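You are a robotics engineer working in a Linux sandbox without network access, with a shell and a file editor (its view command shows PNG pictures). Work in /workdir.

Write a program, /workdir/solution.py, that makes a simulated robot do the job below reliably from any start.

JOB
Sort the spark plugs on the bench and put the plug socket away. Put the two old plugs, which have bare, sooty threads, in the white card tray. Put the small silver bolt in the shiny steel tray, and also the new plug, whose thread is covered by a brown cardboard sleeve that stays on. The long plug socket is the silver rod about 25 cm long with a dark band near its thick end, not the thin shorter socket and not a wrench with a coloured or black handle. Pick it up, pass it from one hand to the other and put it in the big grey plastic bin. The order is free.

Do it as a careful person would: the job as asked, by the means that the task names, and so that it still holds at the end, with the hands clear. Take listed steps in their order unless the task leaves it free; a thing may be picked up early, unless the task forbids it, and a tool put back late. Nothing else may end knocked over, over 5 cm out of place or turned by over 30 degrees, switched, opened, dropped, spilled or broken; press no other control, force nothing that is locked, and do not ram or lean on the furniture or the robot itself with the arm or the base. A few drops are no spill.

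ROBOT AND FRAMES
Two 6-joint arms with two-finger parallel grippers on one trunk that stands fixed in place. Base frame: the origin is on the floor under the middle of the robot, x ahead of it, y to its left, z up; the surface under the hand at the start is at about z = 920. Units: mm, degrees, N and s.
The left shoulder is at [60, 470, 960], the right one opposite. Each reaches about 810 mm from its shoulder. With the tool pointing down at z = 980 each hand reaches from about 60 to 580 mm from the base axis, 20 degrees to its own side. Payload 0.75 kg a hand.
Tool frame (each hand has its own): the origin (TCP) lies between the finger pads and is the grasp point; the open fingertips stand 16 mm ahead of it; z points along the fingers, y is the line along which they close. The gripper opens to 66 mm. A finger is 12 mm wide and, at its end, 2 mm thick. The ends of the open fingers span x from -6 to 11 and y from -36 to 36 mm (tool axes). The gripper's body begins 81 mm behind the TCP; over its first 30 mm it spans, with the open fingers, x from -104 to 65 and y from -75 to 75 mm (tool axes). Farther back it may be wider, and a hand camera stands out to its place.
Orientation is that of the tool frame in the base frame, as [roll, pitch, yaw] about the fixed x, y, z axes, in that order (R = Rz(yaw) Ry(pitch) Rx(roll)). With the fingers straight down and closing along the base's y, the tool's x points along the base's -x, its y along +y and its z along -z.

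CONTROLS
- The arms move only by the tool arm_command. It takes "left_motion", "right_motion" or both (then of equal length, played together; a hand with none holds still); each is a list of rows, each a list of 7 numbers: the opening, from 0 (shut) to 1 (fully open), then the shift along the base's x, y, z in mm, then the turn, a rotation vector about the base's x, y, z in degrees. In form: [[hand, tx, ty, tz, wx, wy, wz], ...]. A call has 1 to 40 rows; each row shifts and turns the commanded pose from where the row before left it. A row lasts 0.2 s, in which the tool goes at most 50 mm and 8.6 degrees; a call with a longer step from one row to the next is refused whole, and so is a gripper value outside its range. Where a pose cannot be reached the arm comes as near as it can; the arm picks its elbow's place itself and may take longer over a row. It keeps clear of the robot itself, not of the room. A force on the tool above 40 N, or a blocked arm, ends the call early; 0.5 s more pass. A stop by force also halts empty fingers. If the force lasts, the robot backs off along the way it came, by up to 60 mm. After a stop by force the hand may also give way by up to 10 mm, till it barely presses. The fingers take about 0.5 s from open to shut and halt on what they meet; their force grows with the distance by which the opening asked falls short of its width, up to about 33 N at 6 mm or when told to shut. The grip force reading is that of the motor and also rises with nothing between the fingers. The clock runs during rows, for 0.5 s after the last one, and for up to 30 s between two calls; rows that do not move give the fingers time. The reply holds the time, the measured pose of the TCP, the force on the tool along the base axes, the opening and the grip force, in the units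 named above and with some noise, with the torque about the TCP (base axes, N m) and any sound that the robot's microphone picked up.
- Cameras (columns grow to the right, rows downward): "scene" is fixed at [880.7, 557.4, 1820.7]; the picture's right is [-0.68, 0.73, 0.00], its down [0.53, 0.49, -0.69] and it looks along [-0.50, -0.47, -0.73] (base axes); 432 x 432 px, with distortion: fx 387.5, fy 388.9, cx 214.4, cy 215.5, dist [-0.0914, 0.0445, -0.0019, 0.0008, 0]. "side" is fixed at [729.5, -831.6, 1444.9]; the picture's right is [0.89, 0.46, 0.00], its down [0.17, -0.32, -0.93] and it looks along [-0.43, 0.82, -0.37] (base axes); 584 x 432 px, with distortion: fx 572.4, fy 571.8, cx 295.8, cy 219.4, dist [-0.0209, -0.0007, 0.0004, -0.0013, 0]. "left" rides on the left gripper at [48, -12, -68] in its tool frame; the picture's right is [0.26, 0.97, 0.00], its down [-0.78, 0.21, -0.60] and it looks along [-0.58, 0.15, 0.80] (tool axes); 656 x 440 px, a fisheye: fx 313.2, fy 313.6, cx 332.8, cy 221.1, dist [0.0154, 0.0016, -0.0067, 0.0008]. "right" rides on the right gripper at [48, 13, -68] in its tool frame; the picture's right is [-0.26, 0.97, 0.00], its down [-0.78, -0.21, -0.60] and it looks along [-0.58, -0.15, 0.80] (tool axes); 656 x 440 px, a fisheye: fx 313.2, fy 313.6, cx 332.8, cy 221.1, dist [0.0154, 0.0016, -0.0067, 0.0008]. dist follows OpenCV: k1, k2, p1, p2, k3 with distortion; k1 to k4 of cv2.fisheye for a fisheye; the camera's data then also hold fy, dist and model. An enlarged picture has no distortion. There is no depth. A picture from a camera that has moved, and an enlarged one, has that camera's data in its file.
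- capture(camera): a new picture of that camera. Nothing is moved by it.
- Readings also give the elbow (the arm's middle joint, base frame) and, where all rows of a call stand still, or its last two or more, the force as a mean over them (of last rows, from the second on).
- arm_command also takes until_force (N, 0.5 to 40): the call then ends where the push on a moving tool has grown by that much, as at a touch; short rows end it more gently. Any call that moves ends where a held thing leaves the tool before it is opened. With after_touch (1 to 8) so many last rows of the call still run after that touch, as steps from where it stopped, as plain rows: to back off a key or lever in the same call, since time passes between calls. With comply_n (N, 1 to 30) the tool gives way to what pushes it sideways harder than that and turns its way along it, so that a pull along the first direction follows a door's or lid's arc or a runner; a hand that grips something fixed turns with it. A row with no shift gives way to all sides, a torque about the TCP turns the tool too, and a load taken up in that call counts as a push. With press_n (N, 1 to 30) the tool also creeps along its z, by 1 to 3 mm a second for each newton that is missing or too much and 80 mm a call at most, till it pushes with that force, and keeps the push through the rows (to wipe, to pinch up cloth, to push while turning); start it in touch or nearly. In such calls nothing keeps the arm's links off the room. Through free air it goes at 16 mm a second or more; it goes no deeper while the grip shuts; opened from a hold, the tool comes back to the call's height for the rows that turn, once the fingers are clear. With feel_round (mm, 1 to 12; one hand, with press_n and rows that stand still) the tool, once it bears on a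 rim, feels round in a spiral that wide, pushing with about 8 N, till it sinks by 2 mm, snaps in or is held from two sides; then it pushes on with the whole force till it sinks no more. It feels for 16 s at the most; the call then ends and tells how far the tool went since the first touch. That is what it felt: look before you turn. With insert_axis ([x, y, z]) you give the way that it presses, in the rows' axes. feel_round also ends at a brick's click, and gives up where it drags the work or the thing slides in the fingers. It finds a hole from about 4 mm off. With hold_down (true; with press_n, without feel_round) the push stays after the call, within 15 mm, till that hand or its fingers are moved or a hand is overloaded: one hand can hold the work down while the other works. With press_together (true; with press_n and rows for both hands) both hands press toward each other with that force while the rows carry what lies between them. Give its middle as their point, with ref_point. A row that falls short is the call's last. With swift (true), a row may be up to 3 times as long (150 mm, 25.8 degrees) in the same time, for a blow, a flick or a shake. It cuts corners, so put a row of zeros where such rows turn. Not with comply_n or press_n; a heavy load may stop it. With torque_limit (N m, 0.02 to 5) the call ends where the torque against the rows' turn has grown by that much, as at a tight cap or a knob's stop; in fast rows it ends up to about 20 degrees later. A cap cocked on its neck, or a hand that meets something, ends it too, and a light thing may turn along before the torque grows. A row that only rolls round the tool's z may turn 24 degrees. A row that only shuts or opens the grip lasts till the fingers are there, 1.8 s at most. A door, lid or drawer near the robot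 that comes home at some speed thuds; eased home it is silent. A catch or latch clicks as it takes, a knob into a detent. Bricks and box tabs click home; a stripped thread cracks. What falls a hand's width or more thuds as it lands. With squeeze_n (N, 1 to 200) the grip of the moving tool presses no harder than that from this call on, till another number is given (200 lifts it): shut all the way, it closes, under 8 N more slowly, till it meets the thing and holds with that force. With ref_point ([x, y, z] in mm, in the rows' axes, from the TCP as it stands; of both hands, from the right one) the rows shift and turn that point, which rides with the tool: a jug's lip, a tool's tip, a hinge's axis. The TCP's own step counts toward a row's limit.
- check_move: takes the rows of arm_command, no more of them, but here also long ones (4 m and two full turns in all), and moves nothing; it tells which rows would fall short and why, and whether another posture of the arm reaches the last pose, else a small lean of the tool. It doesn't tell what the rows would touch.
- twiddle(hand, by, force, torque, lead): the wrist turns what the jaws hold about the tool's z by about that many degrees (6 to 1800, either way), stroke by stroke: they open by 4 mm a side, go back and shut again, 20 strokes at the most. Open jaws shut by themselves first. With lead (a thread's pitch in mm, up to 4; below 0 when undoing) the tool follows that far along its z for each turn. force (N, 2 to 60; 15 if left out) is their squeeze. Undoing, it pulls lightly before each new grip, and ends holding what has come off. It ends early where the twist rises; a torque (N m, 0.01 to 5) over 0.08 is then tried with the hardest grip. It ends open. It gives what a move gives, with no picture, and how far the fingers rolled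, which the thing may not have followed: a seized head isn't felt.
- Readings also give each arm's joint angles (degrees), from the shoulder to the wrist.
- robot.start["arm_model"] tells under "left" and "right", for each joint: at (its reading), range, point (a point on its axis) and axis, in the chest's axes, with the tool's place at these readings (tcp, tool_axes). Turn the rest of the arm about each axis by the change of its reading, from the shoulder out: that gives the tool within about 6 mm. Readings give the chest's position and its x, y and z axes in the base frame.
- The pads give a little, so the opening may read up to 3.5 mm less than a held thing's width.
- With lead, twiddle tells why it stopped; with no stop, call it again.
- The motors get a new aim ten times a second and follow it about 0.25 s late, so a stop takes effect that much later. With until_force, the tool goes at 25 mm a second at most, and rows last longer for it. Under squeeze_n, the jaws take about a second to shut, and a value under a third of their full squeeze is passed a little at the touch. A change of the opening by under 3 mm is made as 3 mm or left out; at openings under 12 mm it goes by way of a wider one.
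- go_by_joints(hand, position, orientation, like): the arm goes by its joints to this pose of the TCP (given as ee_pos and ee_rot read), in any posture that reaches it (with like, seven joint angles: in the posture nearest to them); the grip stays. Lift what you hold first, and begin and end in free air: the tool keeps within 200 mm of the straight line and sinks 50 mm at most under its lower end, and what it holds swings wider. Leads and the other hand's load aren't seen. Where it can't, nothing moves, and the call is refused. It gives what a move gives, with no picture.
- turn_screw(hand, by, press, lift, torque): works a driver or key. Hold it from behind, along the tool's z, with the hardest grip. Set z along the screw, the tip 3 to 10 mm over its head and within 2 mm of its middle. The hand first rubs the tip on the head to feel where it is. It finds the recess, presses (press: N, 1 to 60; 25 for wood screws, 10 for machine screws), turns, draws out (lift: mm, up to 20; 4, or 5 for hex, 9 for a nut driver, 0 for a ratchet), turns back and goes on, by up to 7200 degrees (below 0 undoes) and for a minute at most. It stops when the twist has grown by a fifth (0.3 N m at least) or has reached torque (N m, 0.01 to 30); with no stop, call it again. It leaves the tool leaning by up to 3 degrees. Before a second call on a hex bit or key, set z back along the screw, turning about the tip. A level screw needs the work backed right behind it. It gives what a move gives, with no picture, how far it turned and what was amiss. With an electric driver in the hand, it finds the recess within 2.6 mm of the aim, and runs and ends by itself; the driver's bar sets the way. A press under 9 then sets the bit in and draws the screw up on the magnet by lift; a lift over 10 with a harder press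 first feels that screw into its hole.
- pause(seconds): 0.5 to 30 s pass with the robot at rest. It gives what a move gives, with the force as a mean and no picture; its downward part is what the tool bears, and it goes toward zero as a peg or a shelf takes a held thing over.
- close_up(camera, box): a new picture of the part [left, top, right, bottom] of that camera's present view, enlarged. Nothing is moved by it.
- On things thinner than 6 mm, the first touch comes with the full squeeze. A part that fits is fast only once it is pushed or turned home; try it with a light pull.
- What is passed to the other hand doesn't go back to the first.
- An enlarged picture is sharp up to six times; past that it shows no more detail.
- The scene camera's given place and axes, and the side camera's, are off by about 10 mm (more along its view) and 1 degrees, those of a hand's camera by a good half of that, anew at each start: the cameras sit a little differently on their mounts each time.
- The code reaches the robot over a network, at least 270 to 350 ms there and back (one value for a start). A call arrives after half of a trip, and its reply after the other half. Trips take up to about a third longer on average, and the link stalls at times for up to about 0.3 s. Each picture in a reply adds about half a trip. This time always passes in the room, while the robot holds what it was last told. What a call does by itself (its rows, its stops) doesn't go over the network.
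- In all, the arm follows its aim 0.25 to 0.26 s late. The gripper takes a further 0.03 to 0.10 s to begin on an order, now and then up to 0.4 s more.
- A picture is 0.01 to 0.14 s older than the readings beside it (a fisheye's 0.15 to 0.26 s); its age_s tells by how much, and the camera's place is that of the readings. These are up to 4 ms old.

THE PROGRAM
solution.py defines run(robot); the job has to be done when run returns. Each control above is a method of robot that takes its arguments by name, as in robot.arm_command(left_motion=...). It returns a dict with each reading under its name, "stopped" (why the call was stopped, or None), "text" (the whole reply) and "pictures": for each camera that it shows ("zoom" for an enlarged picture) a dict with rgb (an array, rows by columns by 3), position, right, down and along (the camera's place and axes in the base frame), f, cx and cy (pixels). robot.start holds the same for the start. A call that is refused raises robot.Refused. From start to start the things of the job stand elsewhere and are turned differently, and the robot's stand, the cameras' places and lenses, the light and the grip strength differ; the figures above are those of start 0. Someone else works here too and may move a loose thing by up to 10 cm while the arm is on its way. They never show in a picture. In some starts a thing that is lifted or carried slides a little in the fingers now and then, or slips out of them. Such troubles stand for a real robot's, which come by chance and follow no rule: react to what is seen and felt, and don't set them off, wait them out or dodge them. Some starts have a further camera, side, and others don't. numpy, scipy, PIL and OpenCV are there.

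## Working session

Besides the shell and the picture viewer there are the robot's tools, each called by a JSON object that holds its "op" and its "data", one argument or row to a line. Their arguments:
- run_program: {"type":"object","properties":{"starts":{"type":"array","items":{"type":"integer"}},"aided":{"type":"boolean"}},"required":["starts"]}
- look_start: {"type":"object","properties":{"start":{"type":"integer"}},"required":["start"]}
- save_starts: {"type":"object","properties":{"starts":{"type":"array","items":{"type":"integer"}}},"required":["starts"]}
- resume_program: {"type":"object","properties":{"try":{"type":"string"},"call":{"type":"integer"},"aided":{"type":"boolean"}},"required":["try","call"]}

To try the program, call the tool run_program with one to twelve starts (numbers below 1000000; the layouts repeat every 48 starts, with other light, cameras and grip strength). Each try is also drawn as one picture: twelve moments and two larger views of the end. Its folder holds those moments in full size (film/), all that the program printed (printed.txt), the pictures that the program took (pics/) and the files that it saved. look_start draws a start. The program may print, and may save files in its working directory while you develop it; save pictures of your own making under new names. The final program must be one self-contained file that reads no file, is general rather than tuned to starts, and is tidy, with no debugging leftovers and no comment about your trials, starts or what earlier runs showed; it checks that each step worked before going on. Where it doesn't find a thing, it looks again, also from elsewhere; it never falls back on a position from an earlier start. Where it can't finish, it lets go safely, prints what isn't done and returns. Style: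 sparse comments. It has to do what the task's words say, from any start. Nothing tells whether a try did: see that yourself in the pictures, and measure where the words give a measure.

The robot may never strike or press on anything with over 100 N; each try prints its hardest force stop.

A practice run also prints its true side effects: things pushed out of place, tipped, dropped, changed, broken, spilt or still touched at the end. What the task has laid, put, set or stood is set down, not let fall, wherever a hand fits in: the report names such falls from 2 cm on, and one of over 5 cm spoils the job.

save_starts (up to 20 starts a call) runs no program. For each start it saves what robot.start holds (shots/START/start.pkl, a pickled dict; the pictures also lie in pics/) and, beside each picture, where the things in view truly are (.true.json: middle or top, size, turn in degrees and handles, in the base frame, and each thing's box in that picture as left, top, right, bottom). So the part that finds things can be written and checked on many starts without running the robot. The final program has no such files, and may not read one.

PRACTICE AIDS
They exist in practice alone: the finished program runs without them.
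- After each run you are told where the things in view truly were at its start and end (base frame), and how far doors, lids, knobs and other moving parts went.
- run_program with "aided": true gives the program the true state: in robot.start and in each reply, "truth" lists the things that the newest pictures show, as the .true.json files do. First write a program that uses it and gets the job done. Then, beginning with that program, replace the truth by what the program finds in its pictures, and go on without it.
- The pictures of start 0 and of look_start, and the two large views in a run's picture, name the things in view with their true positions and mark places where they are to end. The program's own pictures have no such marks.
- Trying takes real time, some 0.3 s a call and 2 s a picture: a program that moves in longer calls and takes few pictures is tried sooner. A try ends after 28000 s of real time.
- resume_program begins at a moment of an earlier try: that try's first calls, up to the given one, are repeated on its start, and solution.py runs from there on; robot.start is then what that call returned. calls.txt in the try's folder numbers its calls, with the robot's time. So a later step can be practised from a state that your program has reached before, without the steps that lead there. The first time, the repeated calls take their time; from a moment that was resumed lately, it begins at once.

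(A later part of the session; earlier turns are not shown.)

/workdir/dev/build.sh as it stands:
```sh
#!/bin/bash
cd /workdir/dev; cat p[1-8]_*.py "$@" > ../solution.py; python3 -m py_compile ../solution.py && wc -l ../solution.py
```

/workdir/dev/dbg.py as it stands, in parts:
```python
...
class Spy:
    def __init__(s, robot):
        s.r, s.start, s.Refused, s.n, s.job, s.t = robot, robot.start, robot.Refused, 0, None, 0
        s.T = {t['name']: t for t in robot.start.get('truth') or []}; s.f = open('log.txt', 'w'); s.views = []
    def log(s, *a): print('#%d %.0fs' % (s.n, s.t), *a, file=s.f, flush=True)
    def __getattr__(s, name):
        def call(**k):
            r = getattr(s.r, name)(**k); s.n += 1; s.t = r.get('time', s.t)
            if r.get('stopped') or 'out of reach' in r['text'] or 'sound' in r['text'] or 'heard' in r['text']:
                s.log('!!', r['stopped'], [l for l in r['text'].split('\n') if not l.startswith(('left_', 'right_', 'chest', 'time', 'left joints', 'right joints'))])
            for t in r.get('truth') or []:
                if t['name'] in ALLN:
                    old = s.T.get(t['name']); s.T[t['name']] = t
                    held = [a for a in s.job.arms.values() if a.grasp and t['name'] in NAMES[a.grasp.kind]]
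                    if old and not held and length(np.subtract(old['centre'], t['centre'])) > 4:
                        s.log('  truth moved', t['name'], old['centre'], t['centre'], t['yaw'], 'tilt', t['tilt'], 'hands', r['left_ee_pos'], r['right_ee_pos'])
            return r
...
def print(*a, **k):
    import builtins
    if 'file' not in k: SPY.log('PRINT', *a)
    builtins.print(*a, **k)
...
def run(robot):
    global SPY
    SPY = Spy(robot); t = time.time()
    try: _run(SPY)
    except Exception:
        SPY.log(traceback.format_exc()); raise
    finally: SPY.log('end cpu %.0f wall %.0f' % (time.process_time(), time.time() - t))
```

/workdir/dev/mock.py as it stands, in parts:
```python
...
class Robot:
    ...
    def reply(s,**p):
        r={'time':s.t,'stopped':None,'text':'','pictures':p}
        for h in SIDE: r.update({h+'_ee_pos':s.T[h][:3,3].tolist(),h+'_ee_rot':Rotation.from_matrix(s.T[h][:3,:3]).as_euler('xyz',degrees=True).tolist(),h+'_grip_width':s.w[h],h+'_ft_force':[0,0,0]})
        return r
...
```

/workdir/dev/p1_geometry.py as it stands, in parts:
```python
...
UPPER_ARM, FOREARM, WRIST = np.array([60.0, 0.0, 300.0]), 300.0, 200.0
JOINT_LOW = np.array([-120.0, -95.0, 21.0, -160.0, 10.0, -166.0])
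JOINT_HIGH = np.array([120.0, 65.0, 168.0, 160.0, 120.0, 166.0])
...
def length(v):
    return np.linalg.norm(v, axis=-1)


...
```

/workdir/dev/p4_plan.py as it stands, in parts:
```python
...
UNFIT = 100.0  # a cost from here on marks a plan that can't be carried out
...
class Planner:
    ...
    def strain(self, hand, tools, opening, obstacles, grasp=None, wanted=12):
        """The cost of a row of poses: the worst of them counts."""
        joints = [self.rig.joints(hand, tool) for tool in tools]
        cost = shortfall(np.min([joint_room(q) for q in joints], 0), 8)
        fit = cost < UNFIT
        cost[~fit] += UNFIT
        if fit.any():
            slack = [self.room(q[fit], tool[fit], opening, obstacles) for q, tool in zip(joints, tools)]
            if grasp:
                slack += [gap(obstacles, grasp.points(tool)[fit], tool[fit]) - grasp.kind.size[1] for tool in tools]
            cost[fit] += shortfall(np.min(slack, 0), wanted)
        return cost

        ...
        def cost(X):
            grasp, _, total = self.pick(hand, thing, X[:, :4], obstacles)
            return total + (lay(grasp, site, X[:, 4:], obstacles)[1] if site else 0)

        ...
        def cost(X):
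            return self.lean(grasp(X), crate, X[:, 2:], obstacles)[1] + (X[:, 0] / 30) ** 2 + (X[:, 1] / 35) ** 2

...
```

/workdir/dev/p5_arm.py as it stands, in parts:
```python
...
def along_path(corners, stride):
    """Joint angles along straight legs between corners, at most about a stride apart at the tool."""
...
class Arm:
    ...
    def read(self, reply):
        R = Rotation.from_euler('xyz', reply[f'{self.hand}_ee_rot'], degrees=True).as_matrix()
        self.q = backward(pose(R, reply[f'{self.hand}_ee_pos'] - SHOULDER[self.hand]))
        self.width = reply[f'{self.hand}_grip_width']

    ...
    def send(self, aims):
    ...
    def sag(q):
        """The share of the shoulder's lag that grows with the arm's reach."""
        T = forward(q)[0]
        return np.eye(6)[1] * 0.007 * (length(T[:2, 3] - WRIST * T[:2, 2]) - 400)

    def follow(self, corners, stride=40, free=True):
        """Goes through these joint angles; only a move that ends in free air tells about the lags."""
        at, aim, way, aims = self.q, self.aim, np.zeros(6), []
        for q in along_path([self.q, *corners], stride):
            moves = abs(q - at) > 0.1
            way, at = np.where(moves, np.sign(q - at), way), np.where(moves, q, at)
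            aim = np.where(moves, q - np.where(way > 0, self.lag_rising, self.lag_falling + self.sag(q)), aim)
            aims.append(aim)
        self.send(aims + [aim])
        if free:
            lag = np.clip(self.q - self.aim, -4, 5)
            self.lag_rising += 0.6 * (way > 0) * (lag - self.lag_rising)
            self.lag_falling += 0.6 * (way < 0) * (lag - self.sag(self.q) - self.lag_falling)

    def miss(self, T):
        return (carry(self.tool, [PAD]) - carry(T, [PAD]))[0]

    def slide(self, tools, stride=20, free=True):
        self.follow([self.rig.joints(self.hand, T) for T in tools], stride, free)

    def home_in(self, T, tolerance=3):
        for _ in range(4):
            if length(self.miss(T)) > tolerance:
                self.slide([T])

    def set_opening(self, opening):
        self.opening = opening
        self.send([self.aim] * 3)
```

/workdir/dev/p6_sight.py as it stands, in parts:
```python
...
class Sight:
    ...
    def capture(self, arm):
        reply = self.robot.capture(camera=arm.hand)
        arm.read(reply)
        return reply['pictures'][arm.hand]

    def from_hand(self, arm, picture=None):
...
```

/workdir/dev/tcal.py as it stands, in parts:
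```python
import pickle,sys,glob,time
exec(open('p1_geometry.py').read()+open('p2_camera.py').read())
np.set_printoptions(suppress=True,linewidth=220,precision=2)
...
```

{"op": "run_program", "data": {
  "starts": [0],
  "aided": true
}}

```text
start 0: the program crashed; ended at 10 s after 13 calls; force stops 0; side effects: none; picture: runs/011_start0/film.png
truly, at the start (base frame, mm): old number 1 spark plug middle [365.0, 101.0, 927.0], turned -90.0 degrees; white card tray middle [554.0, 67.0, 935.0], turned -85.0 degrees; old number 2 spark plug middle [385.0, 31.0, 927.0], turned -90.0 degrees; coil bolt middle [415.0, 184.0, 925.0], turned -90.0 degrees; steel parts tray middle [558.0, 302.0, 932.0], turned -96.0 degrees; new spark plug middle [365.0, 252.0, 927.0], turned -87.0 degrees; long spark plug socket middle [429.0, 425.0, 929.0], turned 0.0 degrees; parts bin middle [429.0, -225.0, 982.0], turned 174.0 degrees; cardboard plug sleeve middle [397.0, 251.0, 929.0], turned -87.0 degrees; number 2 plug box middle [610.0, -470.0, 932.0], turned 80.0 degrees; end flap middle [621.0, -408.0, 947.0], turned to 100.0 degrees (shut 0.0, open 170.0); cardboard plug sleeve middle [614.0, -304.0, 927.0], turned -150.0 degrees; end flap middle [669.0, -403.0, 953.0], turned to 130.0 degrees (shut 0.0, open 170.0); cardboard plug sleeve middle [573.0, -230.0, 927.0], turned -80.0 degrees
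truly, at the end (base frame, mm): old number 1 spark plug middle [365.0, 101.0, 927.0], turned -90.0 degrees; white card tray middle [554.0, 67.0, 935.0], turned -85.0 degrees; old number 2 spark plug middle [385.0, 31.0, 927.0], turned -90.0 degrees; coil bolt middle [415.0, 184.0, 925.0], turned -90.0 degrees; steel parts tray middle [558.0, 302.0, 932.0], turned -96.0 degrees; new spark plug middle [365.0, 252.0, 927.0], turned -87.0 degrees; long spark plug socket middle [429.0, 425.0, 929.0], turned 0.0 degrees; parts bin middle [429.0, -225.0, 982.0], turned 174.0 degrees; cardboard plug sleeve middle [397.0, 251.0, 929.0], turned -87.0 degrees; number 2 plug box middle [610.0, -470.0, 932.0], turned 80.0 degrees; end flap middle [621.0, -408.0, 947.0], turned to 100.0 degrees (shut 0.0, open 170.0)
truly, parts that move: end flap turns from 0 (shut) to 170 (open) degrees: 100 at the start, 100 to 100 on the way, 100 at the end; end flap turns from 0 (shut) to 170 (open) degrees: 130 at the start, 130 to 130 on the way, 130 at the end; end flap turns from 0 (shut) to 170 (open) degrees: 100 at the start, 100 to 100 on the way, 100 at the end
Traceback (most recent call last):
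  File "solution.py", line 1509, in run
    try: _run(SPY)
         ~~~~^^^^^
  File "solution.py", line 1434, in run
    Job(robot).work()
    ~~~~~~~~~~~~~~~^^
  File "solution.py", line 1423, in work
    self.calibrate()
    ~~~~~~~~~~~~~~^^
  File "solution.py", line 1263, in calibrate
    pictures = [self.robot.start['pictures'][hand], self.sight.capture(arm)]
                                                    ~~~~~~~~~~~~~~~~~~^^^^^
  File "solution.py", line 1119, in capture
    arm.read(reply)
    ~~~~~~~~^^^^^^^
  File "solution.py", line 1008, in read
    R = Rotation.from_euler('xyz', reply[f'{self.hand}_ee_rot'], degrees=True).as_matrix()
                                   ~~~~~^^^^^^^^^^^^^^^^^^^^^^^
KeyError: 'left_ee_rot'
```

```bash
cd /workdir/runs; cat $(ls -d 0* | tail -1)/log.txt | cut -c1-420
```

```text
#13 3s Traceback (most recent call last):
  File "solution.py", line 1509, in run
    try: _run(SPY)
         ~~~~^^^^^
  File "solution.py", line 1434, in run
    Job(robot).work()
    ~~~~~~~~~~~~~~~^^
  File "solution.py", line 1423, in work
    self.calibrate()
    ~~~~~~~~~~~~~~^^
  File "solution.py", line 1263, in calibrate
    pictures = [self.robot.start['pictures'][hand], self.sight.capture(arm)]
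                                                    ~~~~~~~~~~~~~~~~~~^^^^^
  File "solution.py", line 1119, in capture
    arm.read(reply)
    ~~~~~~~~^^^^^^^
  File "solution.py", line 1008, in read
    R = Rotation.from_euler('xyz', reply[f'{self.hand}_ee_rot'], degrees=True).as_matrix()
                                   ~~~~~^^^^^^^^^^^^^^^^^^^^^^^
KeyError: 'left_ee_rot'

#13 3s end cpu 1 wall 19
```

```bash
cd /workdir/dev; python3 - <<'E'
p='p6_sight.py';s=open(p).read()
s=s.replace("""        reply = self.robot.capture(camera=arm.hand)
        arm.read(reply)
        return reply['pictures'][arm.hand]
""","""        return self.robot.capture(camera=arm.hand)['pictures'][arm.hand]
""")
open(p,'w').write(s)
p='dbg.py';s=open(p).read()
s=s.replace("r['left_ee_pos'], r['right_ee_pos']","r.get('left_ee_pos'), r.get('right_ee_pos')")
s=s.replace("SPY.log(traceback.format_exc()); raise","SPY.log(traceback.format_exc()[-700:]); raise SystemExit('crash, see log')")
open(p,'w').write(s)
E
./build.sh dbg.py
```

```text
1510 ../solution.py
```

{"op": "run_program", "data": {
  "starts": [0],
  "aided": true
}}

```text
start 0: the program crashed; ended at 156 s after 82 calls; force stops 1, the hardest at 40 N; side effects: old plug is still touched; picture: runs/012_start0/film.png
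truly, at the start (base frame, mm): old number 1 spark plug middle [365.0, 101.0, 927.0], turned -90.0 degrees; white card tray middle [554.0, 67.0, 935.0], turned -85.0 degrees; old number 2 spark plug middle [385.0, 31.0, 927.0], turned -90.0 degrees; coil bolt middle [415.0, 184.0, 925.0], turned -90.0 degrees; steel parts tray middle [558.0, 302.0, 932.0], turned -96.0 degrees; new spark plug middle [365.0, 252.0, 927.0], turned -87.0 degrees; long spark plug socket middle [429.0, 425.0, 929.0], turned 0.0 degrees; parts bin middle [429.0, -225.0, 982.0], turned 174.0 degrees; cardboard plug sleeve middle [397.0, 251.0, 929.0], turned -87.0 degrees; number 2 plug box middle [610.0, -470.0, 932.0], turned 80.0 degrees; end flap middle [621.0, -408.0, 947.0], turned to 100.0 degrees (shut 0.0, open 170.0); cardboard plug sleeve middle [614.0, -304.0, 927.0], turned -150.0 degrees; end flap middle [669.0, -403.0, 953.0], turned to 130.0 degrees (shut 0.0, open 170.0); cardboard plug sleeve middle [573.0, -230.0, 927.0], turned -80.0 degrees
truly, at the end (base frame, mm): old number 1 spark plug middle [565.0, 82.0, 956.0], turned -163.0 degrees; white card tray middle [554.0, 67.0, 935.0], turned -85.0 degrees; old number 2 spark plug middle [385.0, 31.0, 927.0], turned -90.0 degrees; coil bolt middle [572.0, 302.0, 929.0], turned -101.0 degrees; steel parts tray middle [558.0, 301.0, 932.0], turned -96.0 degrees; new spark plug middle [543.0, 305.0, 931.0], turned 179.0 degrees; long spark plug socket middle [429.0, 425.0, 929.0], turned 0.0 degrees; parts bin middle [429.0, -225.0, 982.0], turned 174.0 degrees; cardboard plug sleeve middle [540.0, 274.0, 933.0], turned 179.0 degrees; ignition coil middle [807.0, 189.0, 932.0], turned -82.0 degrees; cardboard plug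 sleeve middle [573.0, -230.0, 927.0], turned -80.0 degrees; red screwdriver middle [685.0, 415.0, 933.0], turned -31.0 degrees; spare blue fuse middle [797.0, 340.0, 922.0], turned -90.0 degrees; blue T-handle plug wrench middle [910.0, -36.0, 928.0], turned 94.0 degrees; cardboard plug sleeve middle [614.0, -304.0, 927.0], turned -150.0 degrees; thin bolt socket middle [833.0, 385.0, 928.0], turned 1.0 degrees
truly, parts that move: end flap turns from 0 (shut) to 170 (open) degrees: 100 at the start, 100 to 100 on the way, 100 at the end; end flap turns from 0 (shut) to 170 (open) degrees: 130 at the start, 130 to 130 on the way, 130 at the end; end flap turns from 0 (shut) to 170 (open) degrees: 100 at the start, 100 to 100 on the way, 100 at the end
crash, see log
```

```bash
cd /workdir/runs; cat $(ls -d 0* | tail -1)/log.txt | cut -c1-420
```

```text
#15 12s fit_mount 1.00 
#15 12s from_hand left fit 0.74 15.9mm 3.9deg  
#17 15s from_hand left fit 0.74 5.0mm 0.5deg  
#21 22s fit_mount 1.00 
#21 22s from_hand right fit 0.69 13.4mm 2.8deg  
#23 26s from_hand right fit 0.78 4.3mm 0.7deg  
#24 30s search ['bin[ 432. -224.   84.] err[3. 1.] 0.62', 'white tray[557.  66. 275.] err[ 3. -1.] 0.92', 'steel tray[562. 300.  85.] err[ 4. -2.] 0.96', 'plug socket[433. 423.  90.] err[ 4. -2.] 0.82', 'new plug[369. 248. 357.] err[ 4. -4.] 0.95', 'old plug[369.  99.  -5.] err[ 4. -2.] 0.89', 'old plug[388.  29. 355.] err[ 3. -2.] 0.89', 'bolt[417. 179.  36.] err[ 2. -5.] 0.94'] (16.4s)
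#26 49s from_hand right fit 0.77 0.9mm 0.1deg  
#29 57s from_hand left fit 0.63 1.5mm 0.4deg  
#30 57s look_again new plug[373. 249. 358.] err[ 8. -3.] shift 4.6 (1.0s)
#34 65s approach left new plug cost 0.2 [  -4.   -5.    0.   -0.    4.  -15. -180.    2.   -1.   -8.] miss [ 0.3 -0.7  0.6] (1.2s)
#35 67s grip left 0 pad [369.8 249.  919.4]
#36 69s check_hold left w 14.8 held err[-8.  3.  1.] slope 90/93 
#38 72s check_hold left w 14.8 held err[-8.  2.  1.] slope 90/93 
#40 77s from_hand left fit 0.69 2.9mm 0.2deg held err[-6.  6.  0.] slope 89/94 
#41 77s look_again steel tray[564. 299.  84.] err[ 6. -3.] shift 4.8 
#42 81s approach left steel tray cost 0.1 [ -0.  15. 180.  -0.  -0.  -4.] miss [-0.2 -0.6  1.6] 
#42 81s check_hold left w 14.8 held err[-6.  6.  1.] slope 89/94 
#44 84s grip left 26 pad [548.8 303.3 923.4]
#47 89s grip left 66 pad [ 549.9  310.  1007.2]
#49 91s from_hand left fit 0.76 1.4mm 0.2deg  
#51 96s from_hand left fit 0.81 0.9mm 0.3deg  
#52 96s look_again bolt[421. 181.  32.] err[ 6. -3.] shift 4.2 
#53 100s approach left bolt cost 0.1 [ -5.  -1. 180.  -0.   0. -14.  49.   0.   4. -10.] miss [-0.2  1.7 -0.5] (1.1s)
#54 102s grip left 0 pad [416.6 177.7 919.5]
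#55 103s check_hold left w 10.4 held err[-5.  3.  2.] slope 90/80 
#57 106s check_hold left w 10.4 held err[-5.  3.  2.] slope 90/81 
#59 111s from_hand left fit 0.73 2.2mm 0.2deg held err[-9.  4.  2.] slope 94/77 
#60 111s look_again steel tray[566. 300.  85.] err[ 7. -2.] shift 1.3 
#61 115s approach left steel tray cost 0.1 [  1. -14.  49.   0.   4. -15.] miss [-0.3  1.3  0.8] 
#61 115s check_hold left w 10.4 held err[-8.  4.  2.] slope 94/76 
#63 118s grip left 22 pad [583.8 294.5 924. ]
#66 123s grip left 66 pad [ 581.7  297.4 1013.1]
#68 125s from_hand left fit 0.73 1.7mm 0.2deg  
#70 132s from_hand left fit 0.67 0.4mm 0.3deg  
#71 132s look_again old plug[377.  98.  -4.] err[12. -3.] shift 6.8 (1.3s)
#72 137s approach left old plug cost 1.2 [  0. -18.   0.   2. -10.  14.   1.  14.  -3.  -7.] miss [-0.8 -0.9  0.8] (1.5s)
#74 140s grip left 0 pad [378.6  98.  922.7]
#75 142s check_hold left w 14.4 held err[-12.   3.   0.] slope 89/92 
#77 145s check_hold left w 14.4 held err[-11.   3.   0.] slope 90/91 
#79 150s from_hand left fit 0.74 0.5mm 0.1deg held err[-7.  8. -1.] slope 85/95 
#80 150s look_again white tray[561.  65. 274.] err[ 7. -2.] shift 2.2 (1.1s)
#81 154s approach left white tray cost 0.9 [-6. 12.  0. 12. -5. -5.] miss [2.2 1.4 0.9] (1.2s)
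#81 154s check_hold left w 14.4 held err[-7.  9. -1.] slope 84/97 
#82 156s !! stopped in row 3 (left hand): the force on the tool passed its limit at 40 N (the readings are from after the stop); the commanded pose is now the measured one ['stops so far: 1, the hardest at 40 N', 'stopped in row 3 (left hand): the force on the tool passed its limit at 40 N (the readings are from after the stop); the commanded pose is now the measured one']
#82 156s [tool], 12, free=False)
    ~~~~~~~~~^^^^^^^^^^^^^^^^^^^^^^^^
  File "solution.py", line 1070, in slide
    self.follow([self.rig.joints(self.hand, T) for T in tools], stride, free)
    ~~~~~~~~~~~^^^^^^^^^^^^^^^^^^^^^^^^^^^^^^^^^^^^^^^^^^^^^^^^^^^^^^^^^^^^^^
  File "solution.py", line 1060, in follow
    self.send(aims + [aim])
    ~~~~~~~~~^^^^^^^^^^^^^^
  File "solution.py", line 1043, in send
    raise Stopped(f'the {self.hand} arm was stopped ({reply["stopped"] or "out of reach"})')
<run_path>.Stopped: the left arm was stopped (stopped in row 3 (left hand): the force on the tool passed its limit at 40 N (the readings are from after the stop); the commanded pose is now the measured one)

#82 156s end cpu 34 wall 237
```

```bash
cd /workdir/dev; python3 - <<'E'
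p='p5_arm.py';s=open(p).read()
a=s.index("    def follow(");b=s.index("    def miss(")
s=s[:a]+'''    def follow(self, corners, stride=40, free=True):
        """Goes through these joint angles; only a move that ends in free air tells about the lags."""
        path = along_path([self.q, *corners], stride)
        for left in (4, 3, 2, 1, 0):
            try:
                return self.play(path, free)
            except Stopped as stop:
                # with the elbow nearly straight, the joints' friction alone can read as an overload
                if not left or 'force' not in str(stop) or self.q[2] > 65:
                    raise
                passed = min(length(np.array(path) - self.q).argmin() + 1, len(path) - 1)
                path = along_path([self.q, *path[passed:]], stride)

    def play(self, path, free):
        at, aim, way, aims = self.q, self.aim, np.zeros(6), []
        for q in path:
            moves = abs(q - at) > 0.1
            way, at = np.where(moves, np.sign(q - at), way), np.where(moves, q, at)
            aim = np.where(moves, q - np.where(way > 0, self.lag_rising, self.lag_falling + self.sag(q)), aim)
            aims.append(aim)
        self.send(aims + [aim])
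        if free:
            lag = np.clip(self.q - self.aim, -4, 5)
            self.lag_rising += 0.6 * (way > 0) * (lag - self.lag_rising)
            self.lag_falling += 0.6 * (way < 0) * (lag - self.sag(self.q) - self.lag_falling)

'''+s[b:]
open(p,'w').write(s)
p='p4_plan.py';s=open(p).read()
s=s.replace("""        cost[~fit] += UNFIT
""","""        cost[~fit] += UNFIT
        cost += (np.maximum(62 - np.min([q[:, 2] for q in joints], 0), 0) / 13) ** 2
""")
open(p,'w').write(s)
p='p1_geometry.py';s=open(p).read()
s=s.replace("-95.0, 21.0,","-95.0, 28.0,")
open(p,'w').write(s)
p='dbg.py';s=open(p).read()
s=s.replace("""s.log('!!', r['stopped'], [l for l in r['text'].split('\\n') if not l.startswith(('left_', 'right_', 'chest', 'time', 'left joints', 'right joints'))])""","""s.log('!!', [l[:130] for l in r['text'].split('\\n') if not l.startswith(('left_', 'right_', 'chest', 'time', 'left joints', 'right joints', 'stops so'))], 'elbows', r['left_joint angles'][3], r['right_joint angles'][3])
            if name == 'arm_command':
                h = list(k)[0].split('_')[0]; print(s.n, h, *r[h + '_joint angles'], *r[h + '_ft_force'], file=s.g, flush=True)""")
s=s.replace("s.views = []","s.g = open('force.txt', 'w')")
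open(p,'w').write(s)
E
./build.sh dbg.py
```

```text
1525 ../solution.py
```

{"op": "run_program", "data": {
  "starts": [0,22],
  "aided": true
}}

```text
start 0: the program ran to its end; ended at 320 s after 157 calls; force stops 0; side effects: none; picture: runs/013_start0/film.png
truly, at the start (base frame, mm): old number 1 spark plug middle [365.0, 101.0, 927.0], turned -90.0 degrees; white card tray middle [554.0, 67.0, 935.0], turned -85.0 degrees; old number 2 spark plug middle [385.0, 31.0, 927.0], turned -90.0 degrees; coil bolt middle [415.0, 184.0, 925.0], turned -90.0 degrees; steel parts tray middle [558.0, 302.0, 932.0], turned -96.0 degrees; new spark plug middle [365.0, 252.0, 927.0], turned -87.0 degrees; long spark plug socket middle [429.0, 425.0, 929.0], turned 0.0 degrees; parts bin middle [429.0, -225.0, 982.0], turned 174.0 degrees; cardboard plug sleeve middle [397.0, 251.0, 929.0], turned -87.0 degrees; number 2 plug box middle [610.0, -470.0, 932.0], turned 80.0 degrees; end flap middle [621.0, -408.0, 947.0], turned to 100.0 degrees (shut 0.0, open 170.0); cardboard plug sleeve middle [614.0, -304.0, 927.0], turned -150.0 degrees; end flap middle [669.0, -403.0, 953.0], turned to 130.0 degrees (shut 0.0, open 170.0); cardboard plug sleeve middle [573.0, -230.0, 927.0], turned -80.0 degrees
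truly, at the end (base frame, mm): old number 1 spark plug middle [570.0, 72.0, 931.0], turned -170.0 degrees; white card tray middle [549.0, 69.0, 935.0], turned -85.0 degrees; old number 2 spark plug middle [533.0, 90.0, 931.0], turned -149.0 degrees; coil bolt middle [572.0, 304.0, 929.0], turned -129.0 degrees; steel parts tray middle [556.0, 305.0, 932.0], turned -95.0 degrees; new spark plug middle [541.0, 309.0, 931.0], turned -179.0 degrees; long spark plug socket middle [413.0, -210.0, 967.0], turned 173.0 degrees; parts bin middle [429.0, -225.0, 982.0], turned 174.0 degrees; cardboard plug sleeve middle [539.0, 277.0, 933.0], turned -179.0 degrees; number 2 plug box middle [610.0, -470.0, 932.0], turned 80.0 degrees; end flap middle [621.0, -408.0, 947.0], turned to 100.0 degrees (shut 0.0, open 170.0)
truly, parts that move: end flap turns from 0 (shut) to 170 (open) degrees: 100 at the start, 100 to 100 on the way, 100 at the end; end flap turns from 0 (shut) to 170 (open) degrees: 130 at the start, 130 to 130 on the way, 130 at the end; end flap turns from 0 (shut) to 170 (open) degrees: 100 at the start, 100 to 100 on the way, 100 at the end; end flap turns from 0 (shut) to 170 (open) degrees: 0 at the start, 0 to 0 on the way, 0 at the end

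start 22: the program crashed; ended at 145 s after 70 calls; force stops 0; side effects: none; picture: runs/013_start22/film.png
truly, at the start (base frame, mm): old number 1 spark plug middle [465.0, 1.0, 927.0], turned -90.0 degrees; white card tray middle [650.0, -21.0, 935.0], turned 175.0 degrees; old number 2 spark plug middle [485.0, -69.0, 927.0], turned -90.0 degrees; coil bolt middle [515.0, 84.0, 925.0], turned -90.0 degrees; steel parts tray middle [635.0, 254.0, 932.0], turned -175.0 degrees; new spark plug middle [465.0, 152.0, 927.0], turned -87.0 degrees; long spark plug socket middle [529.0, 325.0, 929.0], turned 0.0 degrees; parts bin middle [506.0, -258.0, 982.0], turned 175.0 degrees; cardboard plug sleeve middle [497.0, 151.0, 929.0], turned -87.0 degrees
truly, at the end (base frame, mm): old number 1 spark plug middle [465.0, 1.0, 927.0], turned -90.0 degrees; white card tray middle [650.0, -21.0, 935.0], turned 175.0 degrees; old number 2 spark plug middle [485.0, -69.0, 927.0], turned -90.0 degrees; coil bolt middle [631.0, 242.0, 929.0], turned -104.0 degrees; steel parts tray middle [635.0, 254.0, 932.0], turned -175.0 degrees; new spark plug middle [622.0, 269.0, 931.0], turned -79.0 degrees; long spark plug socket middle [529.0, 325.0, 929.0], turned 0.0 degrees; parts bin middle [506.0, -258.0, 982.0], turned 175.0 degrees; cardboard plug sleeve middle [654.0, 273.0, 933.0], turned -79.0 degrees
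truly, parts that move: end flap turns from 0 (shut) to 170 (open) degrees: 100 at the start, 100 to 100 on the way, 100 at the end; end flap turns from 0 (shut) to 170 (open) degrees: 100 at the start, 100 to 100 on the way, 100 at the end; end flap turns from 0 (shut) to 170 (open) degrees: 130 at the start, 130 to 130 on the way, 130 at the end
crash, see log
```

```bash
cd /workdir/runs; for d in $(ls -d 0* | tail -2); do echo $d; cat $d/log.txt | grep -v 'from_hand\|fit_mount\|grip .* 66' | cut -c1-330 | tail -n +10; done
```

```text
013_start0
#42 83s grip left 26 pad [550.2 303.7 924. ]
#50 98s look_again bolt[422. 181.  31.] err[ 7. -3.] shift 4.7 
#52 103s approach left bolt cost 0.3 [-5. -6.  0.  0. -0. 16. 92. -1. -8. -9.] miss [-1.7 -0.4  0.2] (1.1s)
#53 105s grip left 0 pad [417.9 178.9 919.8]
#54 107s check_hold left w 10.4 held err[-6.  2.  2.] slope 90/81 
#56 110s check_hold left w 10.4 held err[-6.  2.  3.] slope 90/81 
#59 113s look_again steel tray[562. 300. 264.] err[ 7. -2.] shift 3.2 
#60 117s approach left steel tray cost 0.2 [ 0. 16. 88. -1. -8. -7.] miss [-1.5  1.5 -1.8] (1.0s)
#60 117s check_hold left w 10.4 held err[-7.  3.  2.] slope 82/88 
#62 120s grip left 22 pad [574.  300.4 924.8]
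#71 140s look_again old plug[373. 100. 355.] err[ 8. -1.] shift 1.6 (1.2s)
#72 144s approach left old plug cost 2.7 [ -3.  35. 180.  -2.   0. -16. 183.  23.   4.  -0.] miss [-1.1  0.5 -1.4] (1.3s)
#74 147s grip left 0 pad [373.2 100.  923.5]
#75 149s check_hold left w 14.4 held err[-7.  3.  0.] slope 90/92 
#77 152s check_hold left w 14.4 held err[-8.  2.  1.] slope 91/91 
#77 152s route bent [-1. -4. -1. -1.  3.  1.] 
#80 161s look_again white tray[561.  66.  94.] err[ 7. -1.] shift 0.9 (1.1s)
#82 167s approach left white tray cost 1.5 [ -2. -14. 181.  21.   2.  -2.] miss [ 2.3  0.6 -0.9] (2.1s)
#82 167s check_hold left w 14.4 held err[-6.  4.  0.] slope 92/90 
#84 170s grip left 25 pad [578.2  65.2 929.9]
#92 190s look_again old plug[398.  29. 355.] err[13. -2.] shift 7.9 (1.7s)
#94 197s approach left old plug cost 3.9 [   1.  -23.    0.   -1.   12.   11. -152.   -9.  -11.    1.] miss [ 0.6 -1.   1.4] (1.9s)
#96 200s grip left 0 pad [402.3  29.  923.1]
#97 202s check_hold left w 14.4 held err[-14.   3.  -1.] slope 90/92 
#99 205s check_hold left w 14.4 held err[-14.   3.  -1.] slope 90/92 
#102 210s look_again white tray[555.  68.  94.] err[ 6. -1.] shift 1.4 (1.0s)
#104 215s approach left white tray cost 3.7 [ 17.  12. 200. -11. -14.  -3.] miss [ 0.3  1.1 -1.8] (1.1s)
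#104 215s check_hold left w 14.4 held err[-9.  9. -3.] slope 76/106 
#106 218s grip left 25 pad [542.5  78.  936.2]
#107 220s   truth moved old number 2 spark plug [533.0, 92.0, 938.0] [533.0, 90.0, 931.0] -149.0 tilt 93 hands [535.1, 87.8, 944.3] [244.5, -469.4, 1192.7]
#114 234s look_again plug socket[436. 427.  89.] err[7. 2.] shift 15.1 
#118 242s approach left plug socket cost 1.3 [-15.  -0.   0.   0.] miss [1.  0.2 1.1] (1.5s)
#119 244s grip left 0 pad [436.  412.4 919.6]
#120 246s check_hold left w 11.2 held err[-7. -2.  1.] slope 90/90 
#122 249s check_hold left w 11.2 held err[-7. -2.  1.] slope 90/90 
#122 249s route bent [-1. -7. -4.  1.  5. -2.] 
#124 256s route bent [ 2.  2.  1. -2.  2.  1.] 
#126 263s check_hold left w 11.2 held err[-2.  2.  2.] slope 91/88 
#130 270s grip right 0 pad [ 396.3  147.2 1007.3]
#131 271s check_hold right w 16.0 held err[-4. -0.  3.] slope 92/87 
#131 271s grip left 50 pad [ 441.8  121.2 1013. ]
#134 282s route bent [ 3. -4. -4. -1.  4.  3.] 
#137 289s look_again bin[ 436. -226.   84.] err[ 7. -1.] shift 3.8 (1.4s)
#139 295s approach right bin cost 1.9 [12. -1.  0.  2.  2. -0.] miss [-1.3 -2.  -0.4] (2.3s)
#139 295s check_hold right w 15.6 held err[-6. -2.  1.] slope 72/110 
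#141 299s grip right 27 pad [ 427.3 -173.   970.5]
#142 301s   truth moved long spark plug socket [417.0, -211.0, 972.0] [413.0, -210.0, 967.0] 173.0 tilt 107 hands [250.2, 469.7, 1196.5] [421.4, -182.1, 984.8]
#157 314s end cpu 59 wall 465
013_start22
#41 87s grip left 26 pad [626.9 276.9 926.1]
#49 100s look_again bolt[521.  89.  35.] err[6. 5.] shift 1.2 (2.3s)
#50 105s approach left bolt cost 2.7 [  -5.  -23.    0.  -14.    2.   20. -185.    1.   -9.  -10.] miss [-0.6  0.1 -1. ] (2.4s)
#52 108s grip left 0 pad [517.4  88.1 925.2]
#53 110s check_hold left w 10.4 held err[-5. -6.  0.] slope 90/81 
#55 113s check_hold left w 10.4 held err[-5. -6. -0.] slope 90/81 
#58 116s look_again steel tray[635. 260. 186.] err[0. 6.] shift 0.8 
#60 121s approach left steel tray cost 0.3 [  3.  14. 193.  -4. -10.  -9.] miss [ 1.8  0.1 -0.1] 
#60 121s check_hold left w 10.4 held err[-4. -8. -1.] slope 79/92 
#62 124s grip left 22 pad [629.8 247.2 929.1]
#70 143s ^^^^^^^^^^^^^^^^^^^^^^^^^^^^^^^^^^^^^^^^^^^
  File "solution.py", line 1331, in pick_up
    plan = self.approach(arm, thing, plan, replan)
  File "solution.py", line 1476, in g
    t = time.process_time(); r = f(self, *a, **k); m = after(self, r, *a, **k)
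                                 ~^^^^^^^^^^^^^^^
  File "solution.py", line 1304, in approach
    shift = self.look_again(arm, target)
  File "solution.py", line 1476, in g
    t = time.process_time(); r = f(self, *a, **k); m = after(self, r, *a, **k)
                                 ~^^^^^^^^^^^^^^^
  File "solution.py", line 1322, in look_again
    raise Trouble(f'the {target.kind.name} is gone')
<run_path>.Trouble: the old plug is gone

#70 143s end cpu 47 wall 217
```

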